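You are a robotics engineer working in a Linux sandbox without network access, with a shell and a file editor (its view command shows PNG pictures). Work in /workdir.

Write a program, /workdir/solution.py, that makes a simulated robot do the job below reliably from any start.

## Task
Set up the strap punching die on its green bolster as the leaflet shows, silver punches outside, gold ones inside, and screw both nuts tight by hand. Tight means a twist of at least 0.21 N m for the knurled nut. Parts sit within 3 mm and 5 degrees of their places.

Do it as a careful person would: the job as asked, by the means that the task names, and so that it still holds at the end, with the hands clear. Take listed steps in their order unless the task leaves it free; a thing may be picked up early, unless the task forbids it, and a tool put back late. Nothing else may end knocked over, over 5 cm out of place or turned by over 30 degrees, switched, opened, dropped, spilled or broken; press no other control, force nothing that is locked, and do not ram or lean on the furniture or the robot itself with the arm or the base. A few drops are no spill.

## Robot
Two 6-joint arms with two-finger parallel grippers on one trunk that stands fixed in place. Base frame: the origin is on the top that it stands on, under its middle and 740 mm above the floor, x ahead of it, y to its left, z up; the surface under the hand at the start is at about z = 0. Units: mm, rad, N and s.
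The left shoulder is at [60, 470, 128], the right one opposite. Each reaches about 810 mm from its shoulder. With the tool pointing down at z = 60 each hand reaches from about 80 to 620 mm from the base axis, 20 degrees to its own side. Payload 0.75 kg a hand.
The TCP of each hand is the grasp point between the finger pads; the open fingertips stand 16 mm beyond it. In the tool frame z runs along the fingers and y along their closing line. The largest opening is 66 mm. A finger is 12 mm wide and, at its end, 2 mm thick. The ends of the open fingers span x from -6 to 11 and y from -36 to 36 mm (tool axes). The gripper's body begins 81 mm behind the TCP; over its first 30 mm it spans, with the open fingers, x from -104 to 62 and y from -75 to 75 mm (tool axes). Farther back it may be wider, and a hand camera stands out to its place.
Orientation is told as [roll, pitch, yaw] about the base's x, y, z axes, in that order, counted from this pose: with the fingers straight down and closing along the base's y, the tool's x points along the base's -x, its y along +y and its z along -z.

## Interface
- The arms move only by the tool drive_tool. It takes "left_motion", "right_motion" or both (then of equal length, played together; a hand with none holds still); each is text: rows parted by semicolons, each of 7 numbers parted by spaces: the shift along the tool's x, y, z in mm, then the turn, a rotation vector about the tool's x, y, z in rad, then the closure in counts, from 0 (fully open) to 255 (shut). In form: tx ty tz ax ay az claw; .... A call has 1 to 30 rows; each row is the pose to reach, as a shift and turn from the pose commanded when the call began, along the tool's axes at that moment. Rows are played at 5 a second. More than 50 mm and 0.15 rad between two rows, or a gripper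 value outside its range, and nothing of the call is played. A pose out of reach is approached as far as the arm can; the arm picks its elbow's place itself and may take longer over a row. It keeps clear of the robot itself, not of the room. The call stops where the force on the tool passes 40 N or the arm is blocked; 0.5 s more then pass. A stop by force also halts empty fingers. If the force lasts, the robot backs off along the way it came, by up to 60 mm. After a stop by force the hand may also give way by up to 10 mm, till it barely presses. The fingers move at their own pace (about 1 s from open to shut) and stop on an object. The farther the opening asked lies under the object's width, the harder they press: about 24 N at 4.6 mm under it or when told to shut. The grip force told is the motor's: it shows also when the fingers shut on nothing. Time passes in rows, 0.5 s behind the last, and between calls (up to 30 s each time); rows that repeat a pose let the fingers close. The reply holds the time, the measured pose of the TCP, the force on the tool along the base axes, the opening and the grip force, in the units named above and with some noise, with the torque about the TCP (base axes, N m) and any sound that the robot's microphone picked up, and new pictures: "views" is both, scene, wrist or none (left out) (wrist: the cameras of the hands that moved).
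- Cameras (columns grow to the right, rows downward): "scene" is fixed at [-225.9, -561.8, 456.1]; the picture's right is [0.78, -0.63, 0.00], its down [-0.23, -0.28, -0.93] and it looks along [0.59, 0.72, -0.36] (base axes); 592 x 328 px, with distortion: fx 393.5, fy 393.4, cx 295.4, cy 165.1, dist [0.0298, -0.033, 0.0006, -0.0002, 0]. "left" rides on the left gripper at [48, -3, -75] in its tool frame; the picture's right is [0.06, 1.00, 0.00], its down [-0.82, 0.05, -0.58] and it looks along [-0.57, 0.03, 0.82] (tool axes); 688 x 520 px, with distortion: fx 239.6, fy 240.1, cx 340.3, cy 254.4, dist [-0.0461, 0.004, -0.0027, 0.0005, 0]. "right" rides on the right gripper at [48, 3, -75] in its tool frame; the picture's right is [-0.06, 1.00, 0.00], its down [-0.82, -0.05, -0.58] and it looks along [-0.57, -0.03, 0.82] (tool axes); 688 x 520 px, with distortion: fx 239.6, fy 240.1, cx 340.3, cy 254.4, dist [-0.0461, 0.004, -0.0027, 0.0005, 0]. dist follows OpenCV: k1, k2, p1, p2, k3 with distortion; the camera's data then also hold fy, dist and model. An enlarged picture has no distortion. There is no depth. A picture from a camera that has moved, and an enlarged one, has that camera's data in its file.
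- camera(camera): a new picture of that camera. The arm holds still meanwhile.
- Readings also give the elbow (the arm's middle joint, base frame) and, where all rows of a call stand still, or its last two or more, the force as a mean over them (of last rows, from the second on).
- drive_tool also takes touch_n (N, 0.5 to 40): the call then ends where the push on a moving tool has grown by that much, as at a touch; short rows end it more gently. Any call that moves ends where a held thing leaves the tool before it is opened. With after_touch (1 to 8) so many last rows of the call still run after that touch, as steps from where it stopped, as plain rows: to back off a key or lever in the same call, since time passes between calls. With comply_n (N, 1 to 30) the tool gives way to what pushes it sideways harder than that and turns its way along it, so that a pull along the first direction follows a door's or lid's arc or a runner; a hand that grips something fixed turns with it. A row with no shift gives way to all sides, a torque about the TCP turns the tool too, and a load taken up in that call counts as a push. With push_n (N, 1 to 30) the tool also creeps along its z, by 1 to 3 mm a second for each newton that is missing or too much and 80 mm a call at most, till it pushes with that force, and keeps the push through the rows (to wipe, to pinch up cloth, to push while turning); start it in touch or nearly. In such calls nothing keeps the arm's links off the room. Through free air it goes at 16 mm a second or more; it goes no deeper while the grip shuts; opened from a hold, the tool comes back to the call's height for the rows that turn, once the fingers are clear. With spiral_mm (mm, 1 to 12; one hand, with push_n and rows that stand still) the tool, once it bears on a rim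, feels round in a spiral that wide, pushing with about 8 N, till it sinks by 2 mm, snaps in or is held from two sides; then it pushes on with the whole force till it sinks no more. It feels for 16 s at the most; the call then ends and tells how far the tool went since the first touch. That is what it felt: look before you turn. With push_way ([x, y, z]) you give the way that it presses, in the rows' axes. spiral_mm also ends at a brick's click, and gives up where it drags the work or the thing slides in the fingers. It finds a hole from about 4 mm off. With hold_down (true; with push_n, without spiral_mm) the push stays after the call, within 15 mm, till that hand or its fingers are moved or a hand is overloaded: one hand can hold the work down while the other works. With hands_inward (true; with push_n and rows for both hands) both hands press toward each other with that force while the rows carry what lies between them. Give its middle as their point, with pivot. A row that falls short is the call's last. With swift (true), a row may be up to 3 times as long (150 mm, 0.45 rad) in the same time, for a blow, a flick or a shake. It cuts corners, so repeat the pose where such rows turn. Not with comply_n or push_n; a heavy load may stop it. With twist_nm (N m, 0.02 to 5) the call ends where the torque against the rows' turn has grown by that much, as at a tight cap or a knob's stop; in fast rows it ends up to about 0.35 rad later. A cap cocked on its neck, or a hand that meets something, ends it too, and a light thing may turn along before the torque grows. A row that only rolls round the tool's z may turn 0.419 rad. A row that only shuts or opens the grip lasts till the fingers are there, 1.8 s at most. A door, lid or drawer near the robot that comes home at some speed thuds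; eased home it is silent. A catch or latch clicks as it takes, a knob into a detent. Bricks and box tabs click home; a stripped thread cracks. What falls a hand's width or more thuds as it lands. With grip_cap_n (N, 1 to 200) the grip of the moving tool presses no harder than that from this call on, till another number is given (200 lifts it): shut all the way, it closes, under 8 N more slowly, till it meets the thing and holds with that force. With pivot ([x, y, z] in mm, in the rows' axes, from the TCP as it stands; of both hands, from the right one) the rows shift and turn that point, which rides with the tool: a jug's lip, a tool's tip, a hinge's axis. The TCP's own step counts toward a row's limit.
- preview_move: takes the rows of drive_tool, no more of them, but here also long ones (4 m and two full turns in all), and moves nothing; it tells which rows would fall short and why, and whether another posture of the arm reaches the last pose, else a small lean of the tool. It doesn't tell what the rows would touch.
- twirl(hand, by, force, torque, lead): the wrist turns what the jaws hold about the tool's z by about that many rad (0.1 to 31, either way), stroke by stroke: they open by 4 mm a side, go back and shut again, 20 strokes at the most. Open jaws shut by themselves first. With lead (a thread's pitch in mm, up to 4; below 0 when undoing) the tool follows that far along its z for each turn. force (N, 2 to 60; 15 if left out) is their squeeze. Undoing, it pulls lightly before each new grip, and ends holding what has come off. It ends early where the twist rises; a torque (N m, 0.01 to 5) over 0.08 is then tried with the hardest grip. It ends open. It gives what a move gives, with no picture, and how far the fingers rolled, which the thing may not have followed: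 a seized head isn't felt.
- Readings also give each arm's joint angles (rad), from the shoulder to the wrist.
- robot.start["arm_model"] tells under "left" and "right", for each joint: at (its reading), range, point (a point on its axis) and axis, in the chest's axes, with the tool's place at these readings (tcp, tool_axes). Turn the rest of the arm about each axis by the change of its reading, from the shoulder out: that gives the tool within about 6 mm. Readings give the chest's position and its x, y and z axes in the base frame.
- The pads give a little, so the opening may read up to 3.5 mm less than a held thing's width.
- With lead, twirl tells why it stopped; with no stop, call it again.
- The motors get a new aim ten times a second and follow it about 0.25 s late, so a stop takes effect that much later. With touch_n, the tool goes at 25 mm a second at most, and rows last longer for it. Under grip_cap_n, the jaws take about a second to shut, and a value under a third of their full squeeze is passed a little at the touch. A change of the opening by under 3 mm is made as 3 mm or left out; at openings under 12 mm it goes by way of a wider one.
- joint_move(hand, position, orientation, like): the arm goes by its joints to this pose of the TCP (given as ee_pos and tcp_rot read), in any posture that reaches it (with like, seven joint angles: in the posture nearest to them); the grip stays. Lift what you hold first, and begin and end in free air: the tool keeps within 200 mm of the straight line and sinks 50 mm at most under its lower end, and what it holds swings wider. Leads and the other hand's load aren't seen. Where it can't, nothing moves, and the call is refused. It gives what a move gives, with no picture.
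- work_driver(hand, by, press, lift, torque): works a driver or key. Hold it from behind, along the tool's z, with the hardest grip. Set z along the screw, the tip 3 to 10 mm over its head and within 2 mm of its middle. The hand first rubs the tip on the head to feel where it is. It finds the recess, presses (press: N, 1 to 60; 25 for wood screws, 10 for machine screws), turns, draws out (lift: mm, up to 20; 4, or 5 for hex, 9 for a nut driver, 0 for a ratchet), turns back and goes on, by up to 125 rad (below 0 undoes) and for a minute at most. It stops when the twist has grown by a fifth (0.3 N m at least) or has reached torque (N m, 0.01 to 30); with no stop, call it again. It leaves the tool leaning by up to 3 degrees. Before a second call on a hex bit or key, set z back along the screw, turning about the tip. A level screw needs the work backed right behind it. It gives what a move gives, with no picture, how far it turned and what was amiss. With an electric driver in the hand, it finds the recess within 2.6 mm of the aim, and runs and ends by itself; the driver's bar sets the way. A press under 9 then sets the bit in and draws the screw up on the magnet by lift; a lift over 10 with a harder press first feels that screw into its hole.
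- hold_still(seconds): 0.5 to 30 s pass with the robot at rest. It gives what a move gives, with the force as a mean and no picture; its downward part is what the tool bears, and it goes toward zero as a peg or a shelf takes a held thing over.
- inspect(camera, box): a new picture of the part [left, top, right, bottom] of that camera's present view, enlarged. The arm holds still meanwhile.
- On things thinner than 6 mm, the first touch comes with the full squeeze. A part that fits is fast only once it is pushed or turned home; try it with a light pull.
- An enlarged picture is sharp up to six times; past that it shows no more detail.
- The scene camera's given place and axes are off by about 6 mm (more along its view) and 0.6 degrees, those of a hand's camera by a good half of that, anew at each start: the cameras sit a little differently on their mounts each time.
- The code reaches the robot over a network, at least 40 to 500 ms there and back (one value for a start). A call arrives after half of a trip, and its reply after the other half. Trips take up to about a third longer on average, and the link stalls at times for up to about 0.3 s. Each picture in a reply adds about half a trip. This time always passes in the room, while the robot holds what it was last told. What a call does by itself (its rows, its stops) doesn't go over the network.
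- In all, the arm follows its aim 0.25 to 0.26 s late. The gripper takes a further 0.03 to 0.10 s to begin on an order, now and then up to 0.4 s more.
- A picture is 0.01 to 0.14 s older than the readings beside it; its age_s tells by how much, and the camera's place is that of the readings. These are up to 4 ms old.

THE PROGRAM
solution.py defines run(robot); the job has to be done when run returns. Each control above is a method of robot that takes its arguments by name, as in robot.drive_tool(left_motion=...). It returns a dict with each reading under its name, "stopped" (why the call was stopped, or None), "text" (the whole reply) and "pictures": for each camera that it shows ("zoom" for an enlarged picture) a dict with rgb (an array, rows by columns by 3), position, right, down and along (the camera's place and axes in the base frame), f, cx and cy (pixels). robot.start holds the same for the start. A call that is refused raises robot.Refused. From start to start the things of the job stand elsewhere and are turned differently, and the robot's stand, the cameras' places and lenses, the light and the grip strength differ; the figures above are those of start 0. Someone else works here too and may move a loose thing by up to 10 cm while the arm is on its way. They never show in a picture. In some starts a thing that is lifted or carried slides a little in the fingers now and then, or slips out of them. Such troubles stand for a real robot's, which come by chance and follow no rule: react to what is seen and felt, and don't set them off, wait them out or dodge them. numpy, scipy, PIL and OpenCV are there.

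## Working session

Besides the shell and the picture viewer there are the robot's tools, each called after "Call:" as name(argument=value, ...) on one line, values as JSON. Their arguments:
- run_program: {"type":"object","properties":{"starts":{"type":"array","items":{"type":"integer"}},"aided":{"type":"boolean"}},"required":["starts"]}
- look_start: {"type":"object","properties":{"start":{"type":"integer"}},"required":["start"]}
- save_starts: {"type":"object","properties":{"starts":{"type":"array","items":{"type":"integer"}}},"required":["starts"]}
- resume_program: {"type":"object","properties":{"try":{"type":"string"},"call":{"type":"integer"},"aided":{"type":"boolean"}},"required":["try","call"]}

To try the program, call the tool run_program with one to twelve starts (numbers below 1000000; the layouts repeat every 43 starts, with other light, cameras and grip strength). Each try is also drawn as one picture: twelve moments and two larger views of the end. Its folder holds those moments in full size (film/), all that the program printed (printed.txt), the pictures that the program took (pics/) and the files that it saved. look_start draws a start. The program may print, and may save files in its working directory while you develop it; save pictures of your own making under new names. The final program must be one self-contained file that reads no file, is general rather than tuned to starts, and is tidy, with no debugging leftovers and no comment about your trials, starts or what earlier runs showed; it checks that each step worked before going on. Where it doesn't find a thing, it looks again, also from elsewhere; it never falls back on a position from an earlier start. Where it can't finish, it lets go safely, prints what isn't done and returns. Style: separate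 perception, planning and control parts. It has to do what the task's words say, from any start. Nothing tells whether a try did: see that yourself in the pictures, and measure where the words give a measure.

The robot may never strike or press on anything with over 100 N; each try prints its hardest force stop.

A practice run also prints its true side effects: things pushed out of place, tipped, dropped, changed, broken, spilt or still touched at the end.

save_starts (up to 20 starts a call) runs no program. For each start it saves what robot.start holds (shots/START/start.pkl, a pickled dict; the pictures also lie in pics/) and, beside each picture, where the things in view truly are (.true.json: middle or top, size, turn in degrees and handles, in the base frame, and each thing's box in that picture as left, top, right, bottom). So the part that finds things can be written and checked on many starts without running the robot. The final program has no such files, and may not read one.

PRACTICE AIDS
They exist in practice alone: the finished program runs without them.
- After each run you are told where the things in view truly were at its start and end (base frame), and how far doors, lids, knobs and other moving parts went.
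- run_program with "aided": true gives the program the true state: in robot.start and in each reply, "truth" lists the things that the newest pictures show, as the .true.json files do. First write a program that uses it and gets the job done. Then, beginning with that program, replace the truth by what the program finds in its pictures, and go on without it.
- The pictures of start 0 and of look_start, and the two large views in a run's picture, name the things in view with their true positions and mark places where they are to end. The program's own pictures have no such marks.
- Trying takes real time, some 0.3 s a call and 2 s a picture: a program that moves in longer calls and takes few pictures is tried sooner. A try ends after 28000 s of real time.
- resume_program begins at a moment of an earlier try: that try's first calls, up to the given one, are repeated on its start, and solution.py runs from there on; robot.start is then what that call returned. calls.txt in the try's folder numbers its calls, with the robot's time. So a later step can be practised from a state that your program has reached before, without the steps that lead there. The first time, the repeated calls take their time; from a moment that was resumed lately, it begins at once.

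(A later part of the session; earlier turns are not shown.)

View /tmp/m.png

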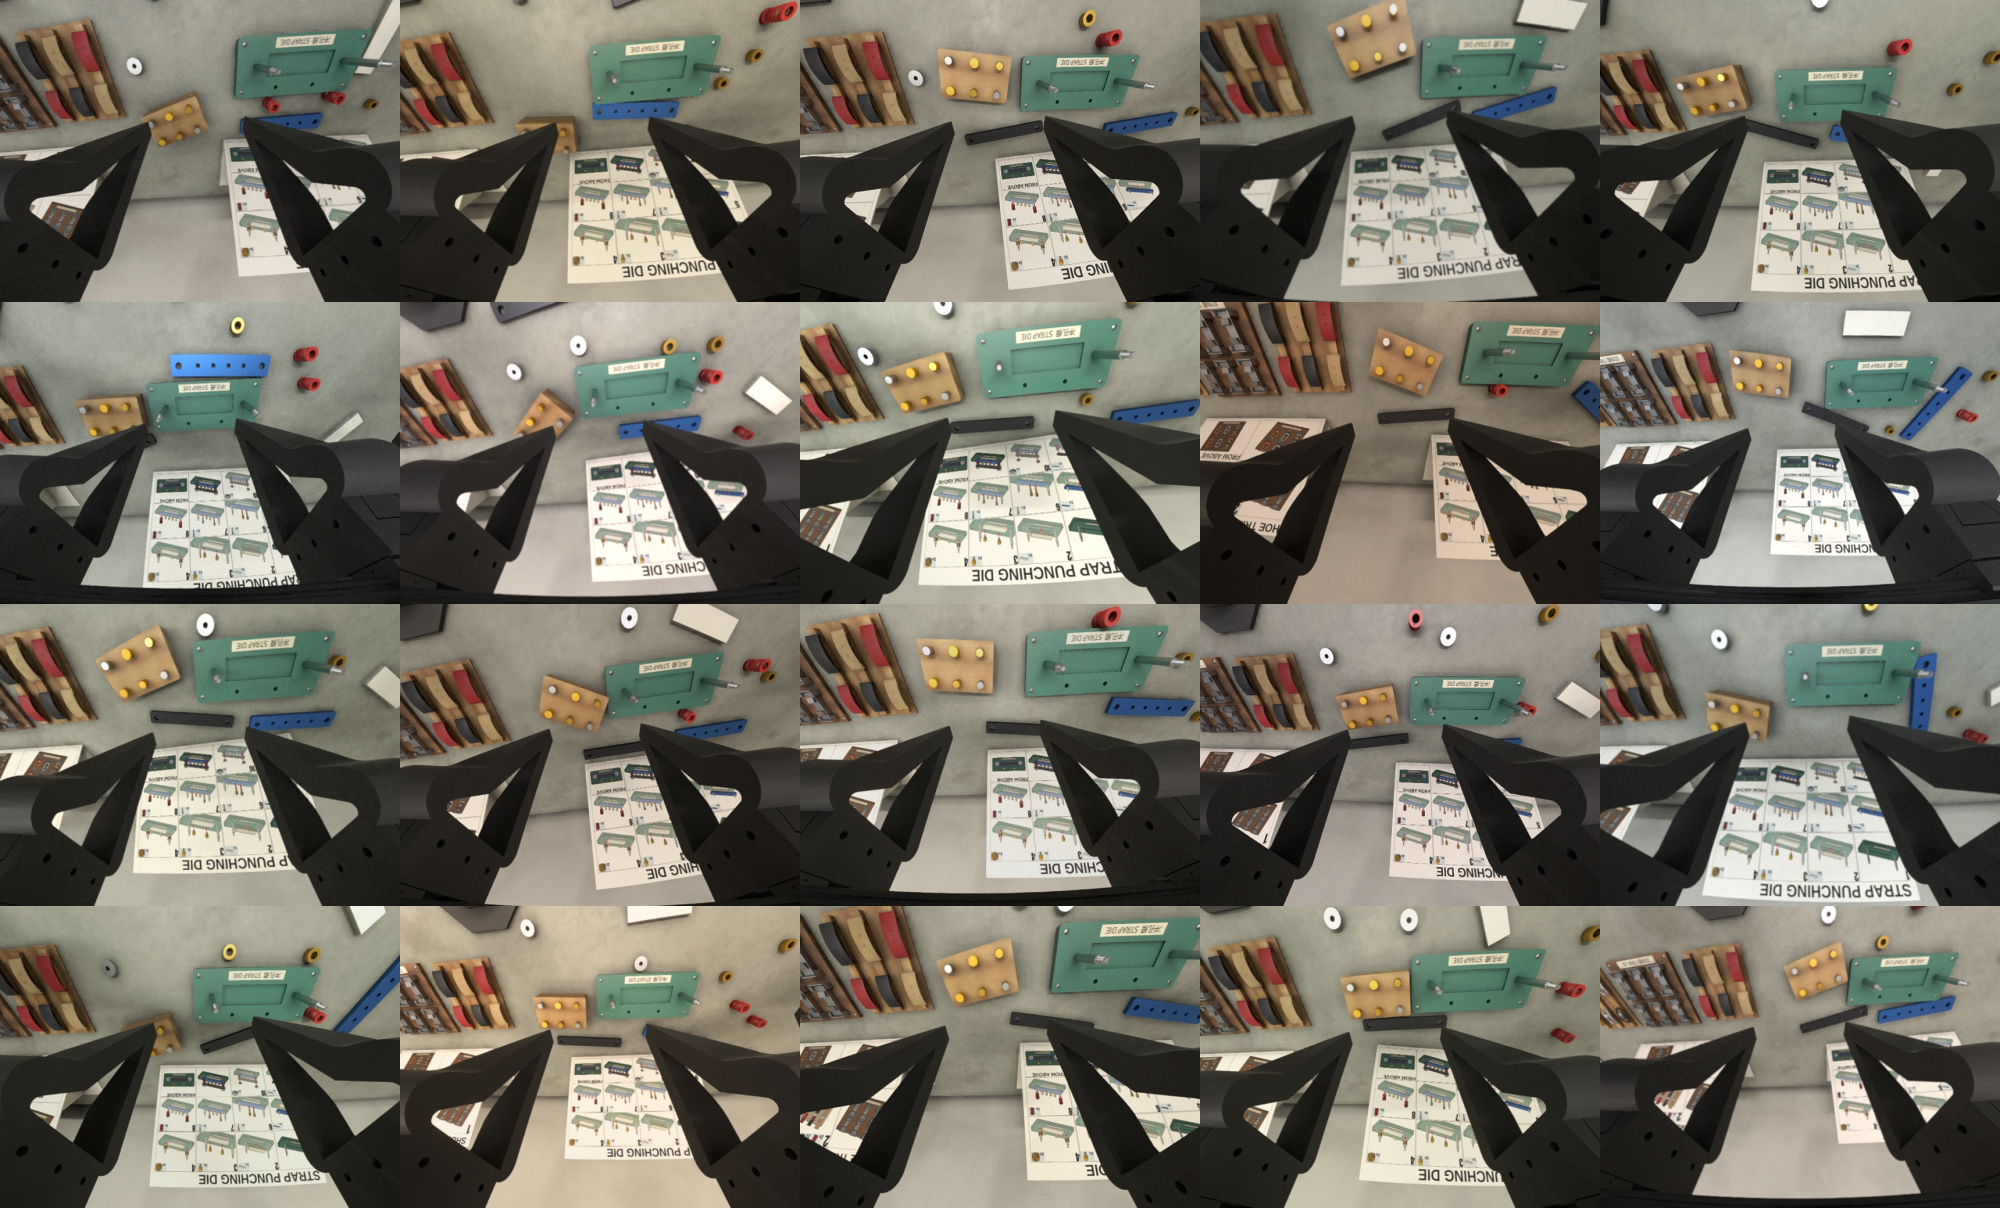

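```bash
mkdir -p /workdir/src; cd /workdir; cat > src/a_geometry.py <<'E'
"""Sets up the strap punching die with two arms, guided by the hand cameras.

Sections: geometry, models of the things, perception, planning, control, the job.
Lengths are in mm and angles in rad; a pose is a 4 x 4 matrix.
"""
import itertools
from dataclasses import dataclass, field

import cv2
import numpy as np
from numpy.linalg import inv, norm
from scipy.optimize import least_squares
from scipy.spatial.transform import Rotation

# ======================================================================================
# Geometry
# ======================================================================================

EX, EY, EZ = np.eye(3)
TOOL_DOWN = np.diag([-1.0, 1.0, -1.0])
HANDS = ("left", "right")


def pose(rotation=np.eye(3), position=(0, 0, 0)):
    result = np.eye(4)
    result[:3, :3], result[:3, 3] = rotation, position
    return result


def turn(vector):
    return cv2.Rodrigues(np.asarray(vector, float))[0]


def to_pose(six):
    """Pose from a shift and a rotation vector."""
    return pose(turn(six[3:]), six[:3])


def to_six(frame):
    return np.r_[frame[:3, 3], Rotation.from_matrix(frame[:3, :3]).as_rotvec()]


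def flat(x, y, yaw=0.0, z=0.0):
    """Pose of a thing that stands level."""
    return pose(turn(EZ * yaw), (x, y, z))


def shifted(frame, shift):
    return pose(frame[:3, :3], frame[:3, 3] + shift)


def apply(frame, points):
    return np.asarray(points, float) @ frame[:3, :3].T + frame[:3, 3]


def unit(vectors):
    return vectors / (norm(vectors, axis=-1, keepdims=True) + 1e-12)


def wrap(angle, period=2 * np.pi):
    return (angle + period / 2) % period - period / 2


def yaw_of(frame):
    return np.arctan2(frame[1, 0], frame[0, 0])


def tilt_of(frame):
    return np.arccos(np.clip(frame[2, 2], -1, 1))


def tool_rotation(heading, lean=0.0):
    """Fingers down, the camera looking along the heading, the fingertips leaned that way."""
    return turn(EZ * heading) @ turn(-EY * lean) @ TOOL_DOWN


class Kinematics:
    """One arm in its own angles: waist, upper arm's rise, elbow, forearm roll, wrist pitch, wrist roll."""

    FLANGE = np.array([[0.0, 0, 1], [0, 1, 0], [-1, 0, 0]])
    AXES = (EZ, -EY, EY, EX, EY, EX)

    def __init__(self, model, chest):
        points = np.array(model["point"])
        self.shoulder = points[1] + chest
        self.upper = norm(points[3] - points[1])
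        self.fore = norm(points[5] - points[3])
        self.hand = norm(np.array(model["tcp"]) - points[5])
        self.links = (0, self.upper, self.fore, 0, 0, self.hand)
        self.roll_limit = model["range"][6][1]
        self.pitch_limit = model["range"][5][1]

    def chain(self, angles):
        """The tool's pose, and each joint's place and axis."""
        rotation, point, points, axes = np.eye(3), self.shoulder, [], []
        for axis, angle, link in zip(self.AXES, angles, self.links):
            points.append(point)
            axes.append(rotation @ axis)
            rotation = rotation @ turn(axis * angle)
            point = point + link * rotation[:, 0]
        return pose(rotation @ self.FLANGE, point), np.array(points), np.array(axes)

    def forward(self, angles):
        return self.chain(angles)[0]

    def jacobian(self, angles, point):
        """Shift of a point that rides with the tool, and the tool's turn, for each joint."""
        _, points, axes = self.chain(angles)
        return np.vstack([np.cross(axes, point - points).T, axes.T])

    def wrist(self, tool):
        return tool[:3, 3] - self.hand * tool[:3, 2] - self.shoulder

    def inverse(self, tool):
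        wrist = self.wrist(tool)
        reach = min(norm(wrist), self.upper + self.fore - 0.01)
        waist = np.arctan2(wrist[1], wrist[0])
        at_shoulder, at_wrist = (np.arccos(np.clip((a * a + reach * reach - b * b) / (2 * a * reach), -1, 1))
                                 for a, b in ((self.upper, self.fore), (self.fore, self.upper)))
        rise = np.arctan2(wrist[2], norm(wrist[:2])) + at_shoulder
        elbow = at_shoulder + at_wrist
        rest = (turn(EZ * waist) @ turn(EY * (elbow - rise))).T @ tool[:3, :3] @ self.FLANGE.T
        return np.array([waist, rise, elbow, np.arctan2(rest[1, 0], -rest[2, 0]),
                         np.arccos(np.clip(rest[0, 0], -1, 1)), np.arctan2(rest[0, 1], rest[0, 2])])
E
cat > dev/build.py <<'E'
import sys,glob
# usage: build.py [-u letters] extra files...
a=sys.argv[1:];use=None
if a and a[0]=='-u': use=a[1];a=a[2:]
fs=[f for f in sorted(glob.glob('/workdir/src/*.py')) if use is None or f.split('/')[-1][0] in use]
open('/workdir/solution.py','w').write('\n\n'.join(open(f).read() for f in fs+a))
E
cat > dev/x1.py <<'E'
import pickle
def run(robot):
    log=[('start',{},robot.start)]
    def call(n,**k):
        r=getattr(robot,n)(**k);log.append((n,k,r));return r
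    K={h:Kinematics(robot.start['arm_model'][h],robot.start['chest position']) for h in HANDS}
    def jm(h,p,hd,ln):
        T=pose(tool_rotation(hd,ln),p);q=K[h].inverse(T)
        call('joint_move',hand=h,position=list(map(float,p)),orientation=[0,-ln,hd],like=[abs(q[0]),0.3,0,1.2,0,1.5,0]);return T
    for h,s in zip(HANDS,(1,-1)): jm(h,(280,440*s,280),0,0)
    for x,y,z,hd,ln in ((370,130,250,0,0),(400,370,250,0,.2),(230,390,250,0,-.2),(190,140,250,0,-.1),(280,200,220,-1.0,.35)):
        for h,s in zip(HANDS,(1,-1)):
            jm(h,(x,y*s,z),hd*s,ln)
        for h in HANDS: call('camera',camera=h)
    for h,s in zip(HANDS,(1,-1)): jm(h,(280,440*s,280),0,0)
    if STEP:
        h='left';T=jm(h,(310,60,170),-1.0,0);q=K[h].inverse(T);data=[]
        print(call('preview_move',left_motion='0 0 5 0 0 0 0'))
        for j,st in ((0,.001),(1,.002),(2,.002),(3,.002),(4,.002),(5,.003)):
            for d in [1]*16+[-1]*22+[1]*6:
                q2=q+np.eye(6)[j]*st*d;row=to_six(inv(K[h].forward(q))@K[h].forward(q2));q=q2
                r=call('drive_tool',left_motion=' '.join('%.5f'%v for v in row)+' 0',views='none')
                data.append((j,q,r))
        pickle.dump(data,open('steps.pkl','wb'))
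    pickle.dump(log,open('log.pkl','wb'))
STEP=True
E
python3 - <<'E'
import pickle,numpy as np
exec(open('/workdir/src/a_geometry.py').read())
s=pickle.load(open('/workdir/shots/0/start.pkl','rb'))
for h in HANDS:
    K=Kinematics(s['arm_model'][h],s['chest position']);T=pose(Rotation.from_euler('xyz',s[h+'_tcp_rot']).as_matrix()@TOOL_DOWN,s[h+'_ee_pos']);q=K.inverse(T)
    print(K.links,q,s[h+'_joint angles'],abs(K.forward(q)-T).max())
    for p,hd,ln in (((370,130,250),0,0),((400,370,250),0,.2),((230,390,250),0,-.2),((190,140,250),0,-.1),((280,200,220),-1,.35)):
        sg=1 if h=='left' else -1;T=pose(tool_rotation(hd*sg,ln),np.array(p)*[1,sg,1]);print(np.round(K.inverse(T),2),round(norm(K.wrist(T))),abs(K.forward(K.inverse(T))-T).max()<1e-9)
E
python3 dev/build.py dev/x1.py
```

```text
(0, np.float64(305.86433267054855), np.float64(300.00668325889006), 0, 0, np.float64(199.72796499238657)) [-8.93129940e-01  1.14416934e+00  9.63339786e-01 -1.91746175e-04
  1.76724509e+00 -8.88105897e-01] [0.894, 0.23, 0.0, 1.159, 0.0, 1.768, 0.888] 2.2737367544323206e-13
[-0.83  0.99  0.77  0.    1.79 -0.83] 561 True
[-0.32  1.52  1.47  0.06  1.42 -0.32] 449 True
[-0.36  1.82  1.75 -0.07  1.83 -0.38] 389 True
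[-1.14  1.36  1.29 -0.09  1.68 -1.15] 484 True
[-0.86  1.63  1.72 -0.05  1.14  0.15] 396 True
(0, np.float64(305.8667193403035), np.float64(299.9676149186775), 0, 0, np.float64(199.81934340798938)) [9.11007692e-01 1.04842599e+00 8.21378837e-01 3.06081270e-04
 1.81205292e+00 9.06029209e-01] [0.911, 0.326, 0.0, 1.018, 0.0, 1.812, 0.906] 1.1368683772161603e-13
[0.83 0.99 0.77 0.   1.79 0.83] 562 True
[ 0.32  1.52  1.47 -0.06  1.42  0.32] 449 True
[0.36 1.82 1.75 0.07 1.83 0.38] 389 True
[1.14 1.36 1.29 0.09 1.68 1.15] 484 True
[ 0.86  1.63  1.72  0.05  1.14 -0.15] 396 True
```

Call:
run_program(starts=[2,7,8,14,15,37], aided=true)

```text
start 2: the program ran to its end; ended at 305 s after 290 calls; force stops 0; side effects: none; picture: runs/007_start2/film.png
truly, at the start (base frame, mm): cutting pad middle [119.0, 119.0, 6.0], turned 106.0 degrees; guide plate middle [432.0, 261.0, 6.0], turned 97.0 degrees; striker bar middle [437.0, -124.0, 5.0], turned -82.0 degrees; wide hole punch middle [329.0, -141.0, 34.0], turned -98.0 degrees; fine hole punch middle [323.0, -184.0, 34.0], turned -98.0 degrees; fine hole punch middle [280.0, -134.0, 34.0], turned -98.0 degrees; wide hole punch middle [267.0, -221.0, 34.0], turned -98.0 degrees; gauge peg middle [274.0, -177.0, 45.0], turned -98.0 degrees; spacer bush middle [207.0, 38.0, 8.0], turned -163.0 degrees; die spring middle [239.0, 83.0, 20.0], turned 87.0 degrees; gauge peg middle [317.0, -228.0, 45.0], turned -98.0 degrees; spacer bush middle [400.0, 412.0, 8.0], turned -150.0 degrees; die spring middle [433.0, 32.0, 20.0], turned -59.0 degrees; knurled nut middle [47.0, -96.0, 8.0], turned -19.0 degrees; knurled nut middle [294.0, -307.0, 8.0], turned 28.0 degrees; punch stand middle [298.0, -181.0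, 22.0], turned -98.0 degrees
truly, at the end (base frame, mm): cutting pad middle [119.0, 119.0, 6.0], turned 106.0 degrees; guide plate middle [432.0, 261.0, 6.0], turned 97.0 degrees; striker bar middle [437.0, -124.0, 5.0], turned -82.0 degrees; wide hole punch middle [329.0, -141.0, 34.0], turned -98.0 degrees; fine hole punch middle [323.0, -184.0, 34.0], turned -98.0 degrees; fine hole punch middle [280.0, -134.0, 34.0], turned -98.0 degrees; wide hole punch middle [267.0, -221.0, 34.0], turned -98.0 degrees; gauge peg middle [274.0, -177.0, 45.0], turned -98.0 degrees; spacer bush middle [207.0, 38.0, 8.0], turned -163.0 degrees; die spring middle [239.0, 83.0, 20.0], turned 87.0 degrees; gauge peg middle [317.0, -228.0, 45.0], turned -98.0 degrees; spacer bush middle [400.0, 412.0, 8.0], turned -150.0 degrees; die spring middle [433.0, 32.0, 20.0], turned -59.0 degrees; knurled nut middle [47.0, -96.0, 8.0], turned -19.0 degrees; knurled nut middle [294.0, -307.0, 8.0], turned 28.0 degrees; slotted loop middle [260.0, -430.0, 24.0], turned 1.0 degrees
{'stopped': None, 'text': 'every row is in reach', 'every row is in reach': '', 'truth': [{'name': 'cutting pad', 'centre': [119.0, 119.0, 6.0], 'size': [130.0, 40.0, 12.0], 'yaw': 106.0, 'tilt': 0, 'foot_top_z': [0.0, 12.0]}, {'name': 'guide plate', 'centre': [432.0, 261.0, 6.0], 'size': [208.0, 40.0, 12.0], 'yaw': 97.0, 'tilt': 0, 'foot_top_z': [0.0, 12.0]}, {'name': 'striker bar', 'centre': [437.0, -124.0, 5.0], 'size': [208.0, 30.0, 10.0], 'yaw': -82.0, 'tilt': 0, 'foot_top_z': [0.0, 10.0]}, {'name': 'wide hole punch', 'centre': [329.0, -141.0, 34.0], 'size': [14.0, 14.0, 57.0], 'yaw': -98.0, 'tilt': 0, 'foot_top_z': [5.0, 62.0]}, {'name': 'fine hole punch', 'centre': [323.0, -184.0, 34.0], 'size': [14.0, 14.0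, 57.0], 'yaw': -98.0, 'tilt': 0, 'foot_top_z': [5.0, 62.0]}, {'name': 'fine hole punch', 'centre': [280.0, -134.0, 34.0], 'size': [14.0, 14.0, 57.0], 'yaw': -98.0, 'tilt': 0, 'foot_top_z': [5.0, 62.0]}, {'name': 'wide hole punch', 'centre': [267.0, -221.0, 34.0], 'size': [14.0, 14.0, 57.0], 'yaw': -98.0, 'tilt': 0, 'foot_top_z': [5.0, 62.0]}, {'name': 'gauge peg', 'centre': [274.0, -177.0, 45.0], 'size': [16.0, 16.0, 30.0], 'yaw': -98.0, 'tilt': 0, 'foot_top_z': [30.0, 60.0]}, {'name': 'spacer bush', 'centre': [207.0, 38.0, 8.0], 'size': [24.0, 24.0, 16.0], 'yaw': -163.0, 'tilt': 0, 'foot_top_z': [0.0, 16.0]}, {'name': 'die spring', 'centre': [239.0, 83.0, 20.0], 'size': [25.0, 25.0, 40.0], 'yaw': 87.0, 'tilt': 0, 'foot_top_z': [0.0, 40.0]}, {'name': 'gauge peg', 'centre': [317.0, -228.0, 45.0], 'size': [16.0, 16.0, 30.0], 'yaw': -98.0, 'tilt': 0, 'foot_top_z': [30.0, 60.0]}, {'name': 'spacer bush', 'centre': [400.0, 412.0, 8.0], 'size': [24.0, 24.0, 16.0], 'yaw': -150.0, 'tilt': 0, 'foot_top_z': [0.0, 16.0]}, {'name': 'die spring', 'centre': [433.0, 32.0, 20.0], 'size': [25.0, 25.0, 40.0], 'yaw': -59.0, 'tilt': 0, 'foot_top_z': [0.0, 40.0]}, {'name': 'knurled nut', 'centre': [47.0, -96.0, 8.0], 'size': [30.0, 30.0, 15.0], 'yaw': -19.0, 'tilt': 0, 'foot_top_z': [0.0, 15.0]}, {'name': 'slotted loop', 'centre': [260.0, -430.0, 24.0], 'size': [66.0, 29.0, 12.0], 'yaw': 1.0, 'tilt': 0, 'foot_top_z': [18.0, 30.0]}, {'name': 'slotted loop', 'centre': [260.0, -490.0, 24.0], 'size': [66.0, 29.0, 12.0], 'yaw': 0.0, 'tilt': 0, 'foot_top_z': [18.0, 30.0]}], 'pictures': {}}

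start 7: the program ran to its end; ended at 339 s after 290 calls; force stops 0; side effects: none; picture: runs/007_start7/film.png
truly, at the start (base frame, mm): cutting pad middle [169.0, 20.0, 6.0], turned -93.0 degrees; guide plate middle [450.0, 270.0, 6.0], turned 94.0 degrees; striker bar middle [445.0, -129.0, 5.0], turned -91.0 degrees; wide hole punch middle [354.0, -203.0, 34.0], turned -83.0 degrees; fine hole punch middle [359.0, -247.0, 34.0], turned -83.0 degrees; fine hole punch middle [304.0, -209.0, 34.0], turned -83.0 degrees; wide hole punch middle [314.0, -296.0, 34.0], turned -83.0 degrees; gauge peg middle [309.0, -253.0, 45.0], turned -83.0 degrees; spacer bush middle [402.0, 90.0, 8.0], turned 99.0 degrees; die spring middle [242.0, 344.0, 20.0], turned 52.0 degrees; gauge peg middle [364.0, -291.0, 45.0], turned -83.0 degrees; spacer bush middle [234.0, 136.0, 8.0], turned -56.0 degrees; die spring middle [80.0, 202.0, 20.0], turned -6.0 degrees; knurled nut middle [217.0, -181.0, 8.0], turned -33.0 degrees; knurled nut middle [270.0, -357.0, 8.0], turned 3.0 degrees; punch stand middle [334.0, -250.0, 22.0], turned -83.0 degrees
truly, at the end (base frame, mm): cutting pad middle [169.0, 20.0, 6.0], turned -93.0 degrees; guide plate middle [450.0, 270.0, 6.0], turned 94.0 degrees; striker bar middle [445.0, -129.0, 5.0], turned -91.0 degrees; wide hole punch middle [354.0, -203.0, 34.0], turned -83.0 degrees; fine hole punch middle [359.0, -247.0, 34.0], turned -83.0 degrees; fine hole punch middle [304.0, -209.0, 34.0], turned -83.0 degrees; wide hole punch middle [314.0, -296.0, 34.0], turned -83.0 degrees; gauge peg middle [309.0, -253.0, 45.0], turned -83.0 degrees; spacer bush middle [402.0, 90.0, 8.0], turned 99.0 degrees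; gauge peg middle [364.0, -291.0, 45.0], turned -83.0 degrees; spacer bush middle [234.0, 136.0, 8.0], turned -56.0 degrees; die spring middle [80.0, 202.0, 20.0], turned -6.0 degrees; knurled nut middle [217.0, -181.0, 8.0], turned -33.0 degrees; knurled nut middle [270.0, -357.0, 8.0], turned 3.0 degrees; slotted loop middle [260.0, -420.0, 24.0], turned -1.0 degrees; slotted loop middle [260.0, -480.0, 24.0], turned 1.0 degrees
{'stopped': None, 'text': 'every row is in reach', 'every row is in reach': '', 'truth': [{'name': 'cutting pad', 'centre': [169.0, 20.0, 6.0], 'size': [130.0, 40.0, 12.0], 'yaw': -93.0, 'tilt': 0, 'foot_top_z': [0.0, 12.0]}, {'name': 'guide plate', 'centre': [450.0, 270.0, 6.0], 'size': [208.0, 40.0, 12.0], 'yaw': 94.0, 'tilt': 0, 'foot_top_z': [0.0, 12.0]}, {'name': 'striker bar', 'centre': [445.0, -129.0, 5.0], 'size': [208.0, 30.0, 10.0], 'yaw': -91.0, 'tilt': 0, 'foot_top_z': [0.0, 10.0]}, {'name': 'wide hole punch', 'centre': [354.0, -203.0, 34.0], 'size': [14.0, 14.0, 57.0], 'yaw': -83.0, 'tilt': 0, 'foot_top_z': [5.0, 62.0]}, {'name': 'fine hole punch', 'centre': [359.0, -247.0, 34.0], 'size': [14.0, 14.0, 57.0], 'yaw': -83.0, 'tilt': 0, 'foot_top_z': [5.0, 62.0]}, {'name': 'fine hole punch', 'centre': [304.0, -209.0, 34.0], 'size': [14.0, 14.0, 57.0], 'yaw': -83.0, 'tilt': 0, 'foot_top_z': [5.0, 62.0]}, {'name': 'wide hole punch', 'centre': [314.0, -296.0, 34.0], 'size': [14.0, 14.0, 57.0], 'yaw': -83.0, 'tilt': 0, 'foot_top_z': [5.0, 62.0]}, {'name': 'gauge peg', 'centre': [309.0, -253.0, 45.0], 'size': [16.0, 16.0, 30.0], 'yaw': -83.0, 'tilt': 0, 'foot_top_z': [30.0, 60.0]}, {'name': 'spacer bush', 'centre': [402.0, 90.0, 8.0], 'size': [24.0, 24.0, 16.0], 'yaw': 99.0, 'tilt': 0, 'foot_top_z': [0.0, 16.0]}, {'name': 'die spring', 'centre':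 [242.0, 344.0, 20.0], 'size': [25.0, 25.0, 40.0], 'yaw': 52.0, 'tilt': 0, 'foot_top_z': [0.0, 40.0]}, {'name': 'gauge peg', 'centre': [364.0, -291.0, 45.0], 'size': [16.0, 16.0, 30.0], 'yaw': -83.0, 'tilt': 0, 'foot_top_z': [30.0, 60.0]}, {'name': 'spacer bush', 'centre': [234.0, 136.0, 8.0], 'size': [24.0, 24.0, 16.0], 'yaw': -56.0, 'tilt': 0, 'foot_top_z': [0.0, 16.0]}, {'name': 'die spring', 'centre': [80.0, 202.0, 20.0], 'size': [25.0, 25.0, 40.0], 'yaw': -6.0, 'tilt': 0, 'foot_top_z': [0.0, 40.0]}, {'name': 'knurled nut', 'centre': [217.0, -181.0, 8.0], 'size': [30.0, 30.0, 15.0], 'yaw': -33.0, 'tilt': 0, 'foot_top_z': [0.0, 15.0]}, {'name': 'knurled nut', 'centre': [270.0, -357.0, 8.0], 'size': [30.0, 30.0, 15.0], 'yaw': 3.0, 'tilt': 0, 'foot_top_z': [0.0, 15.0]}, {'name': 'slotted loop', 'centre': [260.0, -420.0, 24.0], 'size': [66.0, 29.0, 12.0], 'yaw': -1.0, 'tilt': 0, 'foot_top_z': [18.0, 30.0]}], 'pictures': {}}

start 8: the program ran to its end; ended at 263 s after 290 calls; force stops 0; side effects: none; picture: runs/007_start8/film.png
truly, at the start (base frame, mm): cutting pad middle [175.0, 192.0, 6.0], turned -171.0 degrees; guide plate middle [429.0, 160.0, 6.0], turned -118.0 degrees; striker bar middle [462.0, -333.0, 5.0], turned 95.0 degrees; wide hole punch middle [377.0, -331.0, 34.0], turned -109.0 degrees; fine hole punch middle [362.0, -373.0, 34.0], turned -109.0 degrees; fine hole punch middle [330.0, -315.0, 34.0], turned -109.0 degrees; wide hole punch middle [300.0, -398.0, 34.0], turned -109.0 degrees; gauge peg middle [315.0, -356.0, 45.0], turned -109.0 degrees; spacer bush middle [197.0, 8.0, 8.0], turned 102.0 degrees; die spring middle [387.0, -146.0, 20.0], turned -161.0 degrees; gauge peg middle [348.0, -414.0, 45.0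], turned -109.0 degrees; spacer bush middle [174.0, -141.0, 8.0], turned -88.0 degrees; die spring middle [253.0, 47.0, 20.0], turned 129.0 degrees; knurled nut middle [141.0, -223.0, 8.0], turned 147.0 degrees; knurled nut middle [206.0, -415.0, 8.0], turned 63.0 degrees; punch stand middle [339.0, -365.0, 22.0], turned -109.0 degrees
truly, at the end (base frame, mm): cutting pad middle [175.0, 192.0, 6.0], turned -171.0 degrees; guide plate middle [429.0, 160.0, 6.0], turned -118.0 degrees; striker bar middle [462.0, -333.0, 5.0], turned 95.0 degrees; wide hole punch middle [377.0, -331.0, 34.0], turned -109.0 degrees; fine hole punch middle [362.0, -373.0, 34.0], turned -109.0 degrees; fine hole punch middle [330.0, -315.0, 34.0], turned -109.0 degrees; wide hole punch middle [300.0, -398.0, 34.0], turned -109.0 degrees; gauge peg middle [315.0, -356.0, 45.0], turned -109.0 degrees; spacer bush middle [197.0, 8.0, 8.0], turned 102.0 degrees; die spring middle [387.0, -146.0, 20.0], turned -161.0 degrees; gauge peg middle [348.0, -414.0, 45.0], turned -109.0 degrees; spacer bush middle [174.0, -141.0, 8.0], turned -88.0 degrees; die spring middle [253.0, 47.0, 20.0], turned 129.0 degrees; knurled nut middle [141.0, -223.0, 8.0], turned 147.0 degrees; knurled nut middle [206.0, -415.0, 8.0], turned 63.0 degrees; slotted loop middle [260.0, -520.0, 24.0], turned -1.0 degrees
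{'stopped': None, 'text': 'every row is in reach', 'every row is in reach': '', 'truth': [{'name': 'cutting pad', 'centre': [175.0, 192.0, 6.0], 'size': [130.0, 40.0, 12.0], 'yaw': -171.0, 'tilt': 0, 'foot_top_z': [0.0, 12.0]}, {'name': 'guide plate', 'centre': [429.0, 160.0, 6.0], 'size': [208.0, 40.0, 12.0], 'yaw': -118.0, 'tilt': 0, 'foot_top_z': [0.0, 12.0]}, {'name': 'striker bar', 'centre': [462.0, -333.0, 5.0], 'size': [208.0, 30.0, 10.0], 'yaw': 95.0, 'tilt': 0, 'foot_top_z': [0.0, 10.0]}, {'name': 'wide hole punch', 'centre': [377.0, -331.0, 34.0], 'size': [14.0, 14.0, 57.0], 'yaw': -109.0, 'tilt': 0, 'foot_top_z': [5.0, 62.0]}, {'name': 'fine hole punch', 'centre': [362.0, -373.0, 34.0], 'size': [14.0, 14.0, 57.0], 'yaw': -109.0, 'tilt': 0, 'foot_top_z': [5.0, 62.0]}, {'name': 'fine hole punch', 'centre': [330.0, -315.0, 34.0], 'size': [14.0, 14.0, 57.0], 'yaw': -109.0, 'tilt': 0, 'foot_top_z': [5.0, 62.0]}, {'name': 'wide hole punch', 'centre': [300.0, -398.0, 34.0], 'size': [14.0, 14.0, 57.0], 'yaw': -109.0, 'tilt': 0, 'foot_top_z': [5.0, 62.0]}, {'name': 'gauge peg', 'centre': [315.0, -356.0, 45.0], 'size': [16.0, 16.0, 30.0], 'yaw': -109.0, 'tilt': 0, 'foot_top_z': [30.0, 60.0]}, {'name': 'spacer bush', 'centre': [197.0, 8.0, 8.0], 'size': [24.0, 24.0, 16.0], 'yaw': 102.0, 'tilt': 0, 'foot_top_z': [0.0, 16.0]}, {'name': 'die spring', 'centre': [387.0, -146.0, 20.0], 'size': [25.0, 25.0, 40.0], 'yaw': -161.0, 'tilt': 0, 'foot_top_z': [0.0, 40.0]}, {'name': 'gauge peg', 'centre': [348.0, -414.0, 45.0], 'size': [16.0, 16.0, 30.0], 'yaw': -109.0, 'tilt': 0, 'foot_top_z': [30.0, 60.0]}, {'name': 'spacer bush', 'centre': [174.0, -141.0, 8.0], 'size': [24.0, 24.0, 16.0], 'yaw': -88.0, 'tilt': 0, 'foot_top_z': [0.0, 16.0]}, {'name': 'die spring', 'centre': [253.0,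 47.0, 20.0], 'size': [25.0, 25.0, 40.0], 'yaw': 129.0, 'tilt': 0, 'foot_top_z': [0.0, 40.0]}, {'name': 'knurled nut', 'centre': [141.0, -223.0, 8.0], 'size': [30.0, 30.0, 15.0], 'yaw': 147.0, 'tilt': 0, 'foot_top_z': [0.0, 15.0]}, {'name': 'knurled nut', 'centre': [206.0, -415.0, 8.0], 'size': [30.0, 30.0, 15.0], 'yaw': 63.0, 'tilt': 0, 'foot_top_z': [0.0, 15.0]}, {'name': 'slotted loop', 'centre': [260.0, -520.0, 24.0], 'size': [66.0, 29.0, 12.0], 'yaw': -1.0, 'tilt': 0, 'foot_top_z': [18.0, 30.0]}], 'pictures': {}}

start 14: the program ran to its end; ended at 263 s after 290 calls; force stops 0; side effects: none; picture: runs/007_start14/film.png
truly, at the start (base frame, mm): cutting pad middle [333.0, 380.0, 6.0], turned 124.0 degrees; guide plate middle [386.0, 169.0, 6.0], turned 16.0 degrees; wide hole punch middle [427.0, -208.0, 34.0], turned -104.0 degrees; fine hole punch middle [416.0, -250.0, 34.0], turned -104.0 degrees; fine hole punch middle [378.0, -195.0, 34.0], turned -104.0 degrees; wide hole punch middle [357.0, -281.0, 34.0], turned -104.0 degrees; gauge peg middle [368.0, -238.0, 45.0], turned -104.0 degrees; spacer bush middle [399.0, 256.0, 8.0], turned -169.0 degrees; die spring middle [458.0, 331.0, 20.0], turned -9.0 degrees; gauge peg middle [405.0, -293.0, 45.0], turned -104.0 degrees; spacer bush middle [208.0, 15.0, 8.0], turned 21.0 degrees; die spring middle [123.0, 134.0, 20.0], turned -14.0 degrees; knurled nut middle [248.0, -256.0, 8.0], turned 76.0 degrees; knurled nut middle [183.0, -359.0, 8.0], turned 87.0 degrees; punch stand middle [392.0, -244.0, 22.0], turned -104.0 degrees; leaflet middle [621.0, -97.0, 133.0], turned -91.0 degrees
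truly, at the end (base frame, mm): cutting pad middle [333.0, 380.0, 6.0], turned 124.0 degrees; guide plate middle [386.0, 169.0, 6.0], turned 16.0 degrees; striker bar middle [143.0, -11.0, 5.0], turned 84.0 degrees; wide hole punch middle [427.0, -208.0, 34.0], turned -104.0 degrees; fine hole punch middle [416.0, -250.0, 34.0], turned -104.0 degrees; fine hole punch middle [378.0, -195.0, 34.0], turned -104.0 degrees; wide hole punch middle [357.0, -281.0, 34.0], turned -104.0 degrees; gauge peg middle [368.0, -238.0, 45.0], turned -104.0 degrees; spacer bush middle [399.0, 256.0, 8.0], turned -169.0 degrees; die spring middle [458.0, 331.0, 20.0], turned -9.0 degrees; gauge peg middle [405.0, -293.0, 45.0], turned -104.0 degrees; spacer bush middle [208.0, 15.0, 8.0], turned 21.0 degrees; die spring middle [123.0, 134.0, 20.0], turned -14.0 degrees; knurled nut middle [248.0, -256.0, 8.0], turned 76.0 degrees; knurled nut middle [183.0, -359.0, 8.0], turned 87.0 degrees; slotted loop middle [260.0, -420.0, 24.0], turned -1.0 degrees
{'stopped': None, 'text': 'every row is in reach', 'every row is in reach': '', 'truth': [{'name': 'cutting pad', 'centre': [333.0, 380.0, 6.0], 'size': [130.0, 40.0, 12.0], 'yaw': 124.0, 'tilt': 0, 'foot_top_z': [0.0, 12.0]}, {'name': 'guide plate', 'centre': [386.0, 169.0, 6.0], 'size': [208.0, 40.0, 12.0], 'yaw': 16.0, 'tilt': 0, 'foot_top_z': [0.0, 12.0]}, {'name': 'striker bar', 'centre': [143.0, -11.0, 5.0], 'size': [208.0, 30.0, 10.0], 'yaw': 84.0, 'tilt': 0, 'foot_top_z': [0.0, 10.0]}, {'name': 'wide hole punch', 'centre': [427.0, -208.0, 34.0], 'size': [14.0, 14.0, 57.0], 'yaw': -104.0, 'tilt': 0, 'foot_top_z': [5.0, 62.0]}, {'name': 'fine hole punch', 'centre': [416.0, -250.0, 34.0], 'size': [14.0, 14.0, 57.0], 'yaw': -104.0,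 'tilt': 0, 'foot_top_z': [5.0, 62.0]}, {'name': 'fine hole punch', 'centre': [378.0, -195.0, 34.0], 'size': [14.0, 14.0, 57.0], 'yaw': -104.0, 'tilt': 0, 'foot_top_z': [5.0, 62.0]}, {'name': 'wide hole punch', 'centre': [357.0, -281.0, 34.0], 'size': [14.0, 14.0, 57.0], 'yaw': -104.0, 'tilt': 0, 'foot_top_z': [5.0, 62.0]}, {'name': 'gauge peg', 'centre': [368.0, -238.0, 45.0], 'size': [16.0, 16.0, 30.0], 'yaw': -104.0, 'tilt': 0, 'foot_top_z': [30.0, 60.0]}, {'name': 'spacer bush', 'centre': [399.0, 256.0, 8.0], 'size': [24.0, 24.0, 16.0], 'yaw': -169.0, 'tilt': 0, 'foot_top_z': [0.0, 16.0]}, {'name': 'die spring', 'centre': [458.0, 331.0, 20.0], 'size': [25.0, 25.0, 40.0], 'yaw': -9.0, 'tilt': 0, 'foot_top_z': [0.0, 40.0]}, {'name': 'gauge peg', 'centre': [405.0, -293.0, 45.0], 'size': [16.0, 16.0, 30.0], 'yaw': -104.0, 'tilt': 0, 'foot_top_z': [30.0, 60.0]}, {'name': 'spacer bush', 'centre': [208.0, 15.0, 8.0], 'size': [24.0, 24.0, 16.0], 'yaw': 21.0, 'tilt': 0, 'foot_top_z': [0.0, 16.0]}, {'name': 'die spring', 'centre': [123.0, 134.0, 20.0], 'size': [25.0, 25.0, 40.0], 'yaw': -14.0, 'tilt': 0, 'foot_top_z': [0.0, 40.0]}, {'name': 'knurled nut', 'centre': [248.0, -256.0, 8.0], 'size': [30.0, 30.0, 15.0], 'yaw': 76.0, 'tilt': 0, 'foot_top_z': [0.0, 15.0]}, {'name': 'knurled nut', 'centre': [183.0, -359.0, 8.0], 'size': [30.0, 30.0, 15.0], 'yaw': 87.0, 'tilt': 0, 'foot_top_z': [0.0, 15.0]}, {'name': 'slotted loop', 'centre': [260.0, -420.0, 24.0], 'size': [66.0, 29.0, 12.0], 'yaw': -1.0, 'tilt': 0, 'foot_top_z': [18.0, 30.0]}], 'pictures': {}}

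start 15: the program ran to its end; ended at 226 s after 290 calls; force stops 0; side effects: none; picture: runs/007_start15/film.png
truly, at the start (base frame, mm): cutting pad middle [156.0, 238.0, 6.0], turned 50.0 degrees; guide plate middle [334.0, 380.0, 6.0], turned -19.0 degrees; striker bar middle [426.0, 76.0, 5.0], turned 111.0 degrees; wide hole punch middle [423.0, -96.0, 34.0], turned -75.0 degrees; fine hole punch middle [434.0, -139.0, 34.0], turned -75.0 degrees; fine hole punch middle [375.0, -109.0, 34.0], turned -75.0 degrees; wide hole punch middle [397.0, -194.0, 34.0], turned -75.0 degrees; gauge peg middle [386.0, -151.0, 45.0], turned -75.0 degrees; spacer bush middle [246.0, 195.0, 8.0], turned -79.0 degrees; die spring middle [192.0, 417.0, 20.0], turned -97.0 degrees; gauge peg middle [445.0, -181.0, 45.0], turned -75.0 degrees; spacer bush middle [239.0, 34.0, 8.0], turned 117.0 degrees; die spring middle [362.0, 244.0, 20.0], turned -66.0 degrees; knurled nut middle [125.0, 35.0, 8.0], turned 6.0 degrees; knurled nut middle [256.0, -203.0, 8.0], turned -67.0 degrees; punch stand middle [410.0, -145.0, 22.0], turned -75.0 degrees
truly, at the end (base frame, mm): cutting pad middle [156.0, 238.0, 6.0], turned 50.0 degrees; guide plate middle [334.0, 380.0, 6.0], turned -19.0 degrees; striker bar middle [426.0, 76.0, 5.0], turned 111.0 degrees; wide hole punch middle [423.0, -96.0, 34.0], turned -75.0 degrees; fine hole punch middle [434.0, -139.0, 34.0], turned -75.0 degrees; fine hole punch middle [375.0, -109.0, 34.0], turned -75.0 degrees; wide hole punch middle [397.0, -194.0, 34.0], turned -75.0 degrees; gauge peg middle [386.0, -151.0, 45.0], turned -75.0 degrees; spacer bush middle [246.0, 195.0, 8.0], turned -79.0 degrees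; die spring middle [192.0, 417.0, 20.0], turned -97.0 degrees; gauge peg middle [445.0, -181.0, 45.0], turned -75.0 degrees; spacer bush middle [239.0, 34.0, 8.0], turned 117.0 degrees; die spring middle [362.0, 244.0, 20.0], turned -66.0 degrees; knurled nut middle [125.0, 35.0, 8.0], turned 6.0 degrees; knurled nut middle [256.0, -203.0, 8.0], turned -67.0 degrees; slotted loop middle [260.0, -440.0, 24.0], turned 0.0 degrees
{'stopped': None, 'text': 'every row is in reach', 'every row is in reach': '', 'truth': [{'name': 'cutting pad', 'centre': [156.0, 238.0, 6.0], 'size': [130.0, 40.0, 12.0], 'yaw': 50.0, 'tilt': 0, 'foot_top_z': [0.0, 12.0]}, {'name': 'guide plate', 'centre': [334.0, 380.0, 6.0], 'size': [208.0, 40.0, 12.0], 'yaw': -19.0, 'tilt': 0, 'foot_top_z': [0.0, 12.0]}, {'name': 'striker bar', 'centre': [426.0, 76.0, 5.0], 'size': [208.0, 30.0, 10.0], 'yaw': 111.0, 'tilt': 0, 'foot_top_z': [0.0, 10.0]}, {'name': 'wide hole punch', 'centre': [423.0, -96.0, 34.0], 'size': [14.0, 14.0, 57.0], 'yaw': -75.0, 'tilt': 0, 'foot_top_z': [5.0, 62.0]}, {'name': 'fine hole punch', 'centre': [434.0, -139.0, 34.0], 'size': [14.0, 14.0, 57.0], 'yaw': -75.0, 'tilt': 0, 'foot_top_z': [5.0, 62.0]}, {'name': 'fine hole punch', 'centre': [375.0, -109.0, 34.0], 'size': [14.0, 14.0, 57.0], 'yaw': -75.0, 'tilt': 0, 'foot_top_z': [5.0, 62.0]}, {'name': 'wide hole punch', 'centre': [397.0, -194.0, 34.0], 'size': [14.0, 14.0, 57.0], 'yaw': -75.0, 'tilt': 0, 'foot_top_z': [5.0, 62.0]}, {'name': 'gauge peg', 'centre': [386.0, -151.0, 45.0], 'size': [16.0, 16.0, 30.0], 'yaw': -75.0, 'tilt': 0, 'foot_top_z': [30.0, 60.0]}, {'name': 'spacer bush', 'centre': [246.0, 195.0, 8.0], 'size': [24.0, 24.0, 16.0], 'yaw': -79.0, 'tilt': 0, 'foot_top_z': [0.0, 16.0]}, {'name': 'die spring', 'centre':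 [192.0, 417.0, 20.0], 'size': [25.0, 25.0, 40.0], 'yaw': -97.0, 'tilt': 0, 'foot_top_z': [0.0, 40.0]}, {'name': 'gauge peg', 'centre': [445.0, -181.0, 45.0], 'size': [16.0, 16.0, 30.0], 'yaw': -75.0, 'tilt': 0, 'foot_top_z': [30.0, 60.0]}, {'name': 'spacer bush', 'centre': [239.0, 34.0, 8.0], 'size': [24.0, 24.0, 16.0], 'yaw': 117.0, 'tilt': 0, 'foot_top_z': [0.0, 16.0]}, {'name': 'die spring', 'centre': [362.0, 244.0, 20.0], 'size': [25.0, 25.0, 40.0], 'yaw': -66.0, 'tilt': 0, 'foot_top_z': [0.0, 40.0]}, {'name': 'knurled nut', 'centre': [125.0, 35.0, 8.0], 'size': [30.0, 30.0, 15.0], 'yaw': 6.0, 'tilt': 0, 'foot_top_z': [0.0, 15.0]}, {'name': 'knurled nut', 'centre': [256.0, -203.0, 8.0], 'size': [30.0, 30.0, 15.0], 'yaw': -67.0, 'tilt': 0, 'foot_top_z': [0.0, 15.0]}, {'name': 'slotted loop', 'centre': [350.0, -380.0, 24.0], 'size': [66.0, 29.0, 12.0], 'yaw': -1.0, 'tilt': 0, 'foot_top_z': [18.0, 30.0]}], 'pictures': {}}

start 37: the program ran to its end; ended at 224 s after 290 calls; force stops 0; side effects: none; picture: runs/007_start37/film.png
truly, at the start (base frame, mm): cutting pad middle [191.0, 305.0, 6.0], turned -64.0 degrees; guide plate middle [429.0, 239.0, 6.0], turned 114.0 degrees; striker bar middle [188.0, -122.0, 5.0], turned 24.0 degrees; wide hole punch middle [422.0, 46.0, 34.0], turned -79.0 degrees; fine hole punch middle [431.0, 3.0, 34.0], turned -79.0 degrees; fine hole punch middle [373.0, 36.0, 34.0], turned -79.0 degrees; wide hole punch middle [391.0, -50.0, 34.0], turned -79.0 degrees; gauge peg middle [382.0, -7.0, 45.0], turned -79.0 degrees; spacer bush middle [294.0, 541.0, 8.0], turned -124.0 degrees; die spring middle [273.0, 388.0, 20.0], turned 118.0 degrees; gauge peg middle [440.0, -41.0, 45.0], turned -79.0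 degrees; spacer bush middle [251.0, 163.0, 8.0], turned -77.0 degrees; die spring middle [355.0, 432.0, 20.0], turned 141.0 degrees; knurled nut middle [129.0, -1.0, 8.0], turned -78.0 degrees; slotted loop middle [260.0, -340.0, 24.0], turned 0.0 degrees; slotted loop middle [350.0, -340.0, 24.0], turned -2.0 degrees
truly, at the end (base frame, mm): cutting pad middle [191.0, 305.0, 6.0], turned -64.0 degrees; guide plate middle [429.0, 239.0, 6.0], turned 114.0 degrees; striker bar middle [188.0, -122.0, 5.0], turned 24.0 degrees; wide hole punch middle [422.0, 46.0, 34.0], turned -79.0 degrees; fine hole punch middle [431.0, 3.0, 34.0], turned -79.0 degrees; fine hole punch middle [373.0, 36.0, 34.0], turned -79.0 degrees; wide hole punch middle [391.0, -50.0, 34.0], turned -79.0 degrees; gauge peg middle [382.0, -7.0, 45.0], turned -79.0 degrees; spacer bush middle [294.0, 541.0, 8.0], turned -124.0 degrees; gauge peg middle [440.0, -41.0, 45.0], turned -79.0 degrees; spacer bush middle [251.0, 163.0, 8.0], turned -77.0 degrees; die spring middle [355.0, 432.0, 20.0], turned 141.0 degrees; knurled nut middle [70.0, 138.0, 8.0], turned 11.0 degrees; knurled nut middle [129.0, -1.0, 8.0], turned -78.0 degrees; punch stand middle [406.0, -2.0, 22.0], turned -79.0 degrees; slotted loop middle [260.0, -340.0, 24.0], turned 0.0 degrees
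{'stopped': None, 'text': 'every row is in reach', 'every row is in reach': '', 'truth': [{'name': 'cutting pad', 'centre': [191.0, 305.0, 6.0], 'size': [130.0, 40.0, 12.0], 'yaw': -64.0, 'tilt': 0, 'foot_top_z': [0.0, 12.0]}, {'name': 'guide plate', 'centre': [429.0, 239.0, 6.0], 'size': [208.0, 40.0, 12.0], 'yaw': 114.0, 'tilt': 0, 'foot_top_z': [0.0, 12.0]}, {'name': 'striker bar', 'centre': [188.0, -122.0, 5.0], 'size': [208.0, 30.0, 10.0], 'yaw': 24.0, 'tilt': 0, 'foot_top_z': [0.0, 10.0]}, {'name': 'wide hole punch', 'centre': [422.0, 46.0, 34.0], 'size': [14.0, 14.0, 57.0], 'yaw': -79.0, 'tilt': 0, 'foot_top_z': [5.0, 62.0]}, {'name': 'fine hole punch', 'centre': [431.0, 3.0, 34.0], 'size': [14.0, 14.0, 57.0], 'yaw': -79.0, 'tilt': 0, 'foot_top_z': [5.0, 62.0]}, {'name': 'fine hole punch', 'centre': [373.0, 36.0, 34.0], 'size': [14.0, 14.0, 57.0], 'yaw': -79.0, 'tilt': 0, 'foot_top_z': [5.0, 62.0]}, {'name': 'wide hole punch', 'centre': [391.0, -50.0, 34.0], 'size': [14.0, 14.0, 57.0], 'yaw': -79.0, 'tilt': 0, 'foot_top_z': [5.0, 62.0]}, {'name': 'gauge peg', 'centre': [382.0, -7.0, 45.0], 'size': [16.0, 16.0, 30.0], 'yaw': -79.0, 'tilt': 0, 'foot_top_z': [30.0, 60.0]}, {'name': 'spacer bush', 'centre': [294.0, 541.0, 8.0], 'size': [24.0, 24.0, 16.0], 'yaw': -124.0, 'tilt': 0, 'foot_top_z': [0.0, 16.0]}, {'name': 'gauge peg', 'centre': [440.0, -41.0, 45.0], 'size': [16.0, 16.0, 30.0], 'yaw': -79.0, 'tilt': 0, 'foot_top_z': [30.0, 60.0]}, {'name': 'spacer bush', 'centre': [251.0, 163.0, 8.0], 'size': [24.0, 24.0, 16.0], 'yaw': -77.0, 'tilt': 0, 'foot_top_z': [0.0, 16.0]}, {'name': 'die spring', 'centre': [355.0, 432.0, 20.0], 'size': [25.0, 25.0, 40.0], 'yaw': 141.0, 'tilt': 0, 'foot_top_z': [0.0, 40.0]}, {'name': 'knurled nut', 'centre': [70.0, 138.0, 8.0], 'size':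 [30.0, 30.0, 15.0], 'yaw': 11.0, 'tilt': 0, 'foot_top_z': [0.0, 15.0]}, {'name': 'knurled nut', 'centre': [129.0, -1.0, 8.0], 'size': [30.0, 30.0, 15.0], 'yaw': -78.0, 'tilt': 0, 'foot_top_z': [0.0, 15.0]}, {'name': 'punch stand', 'centre': [406.0, -2.0, 22.0], 'size': [132.0, 84.0, 44.0], 'yaw': -79.0, 'tilt': 0, 'foot_top_z': [0.0, 44.0]}, {'name': 'slotted loop', 'centre': [350.0, -340.0, 24.0], 'size': [66.0, 29.0, 12.0], 'yaw': -2.0, 'tilt': 0, 'foot_top_z': [18.0, 30.0]}], 'pictures': {}}
```

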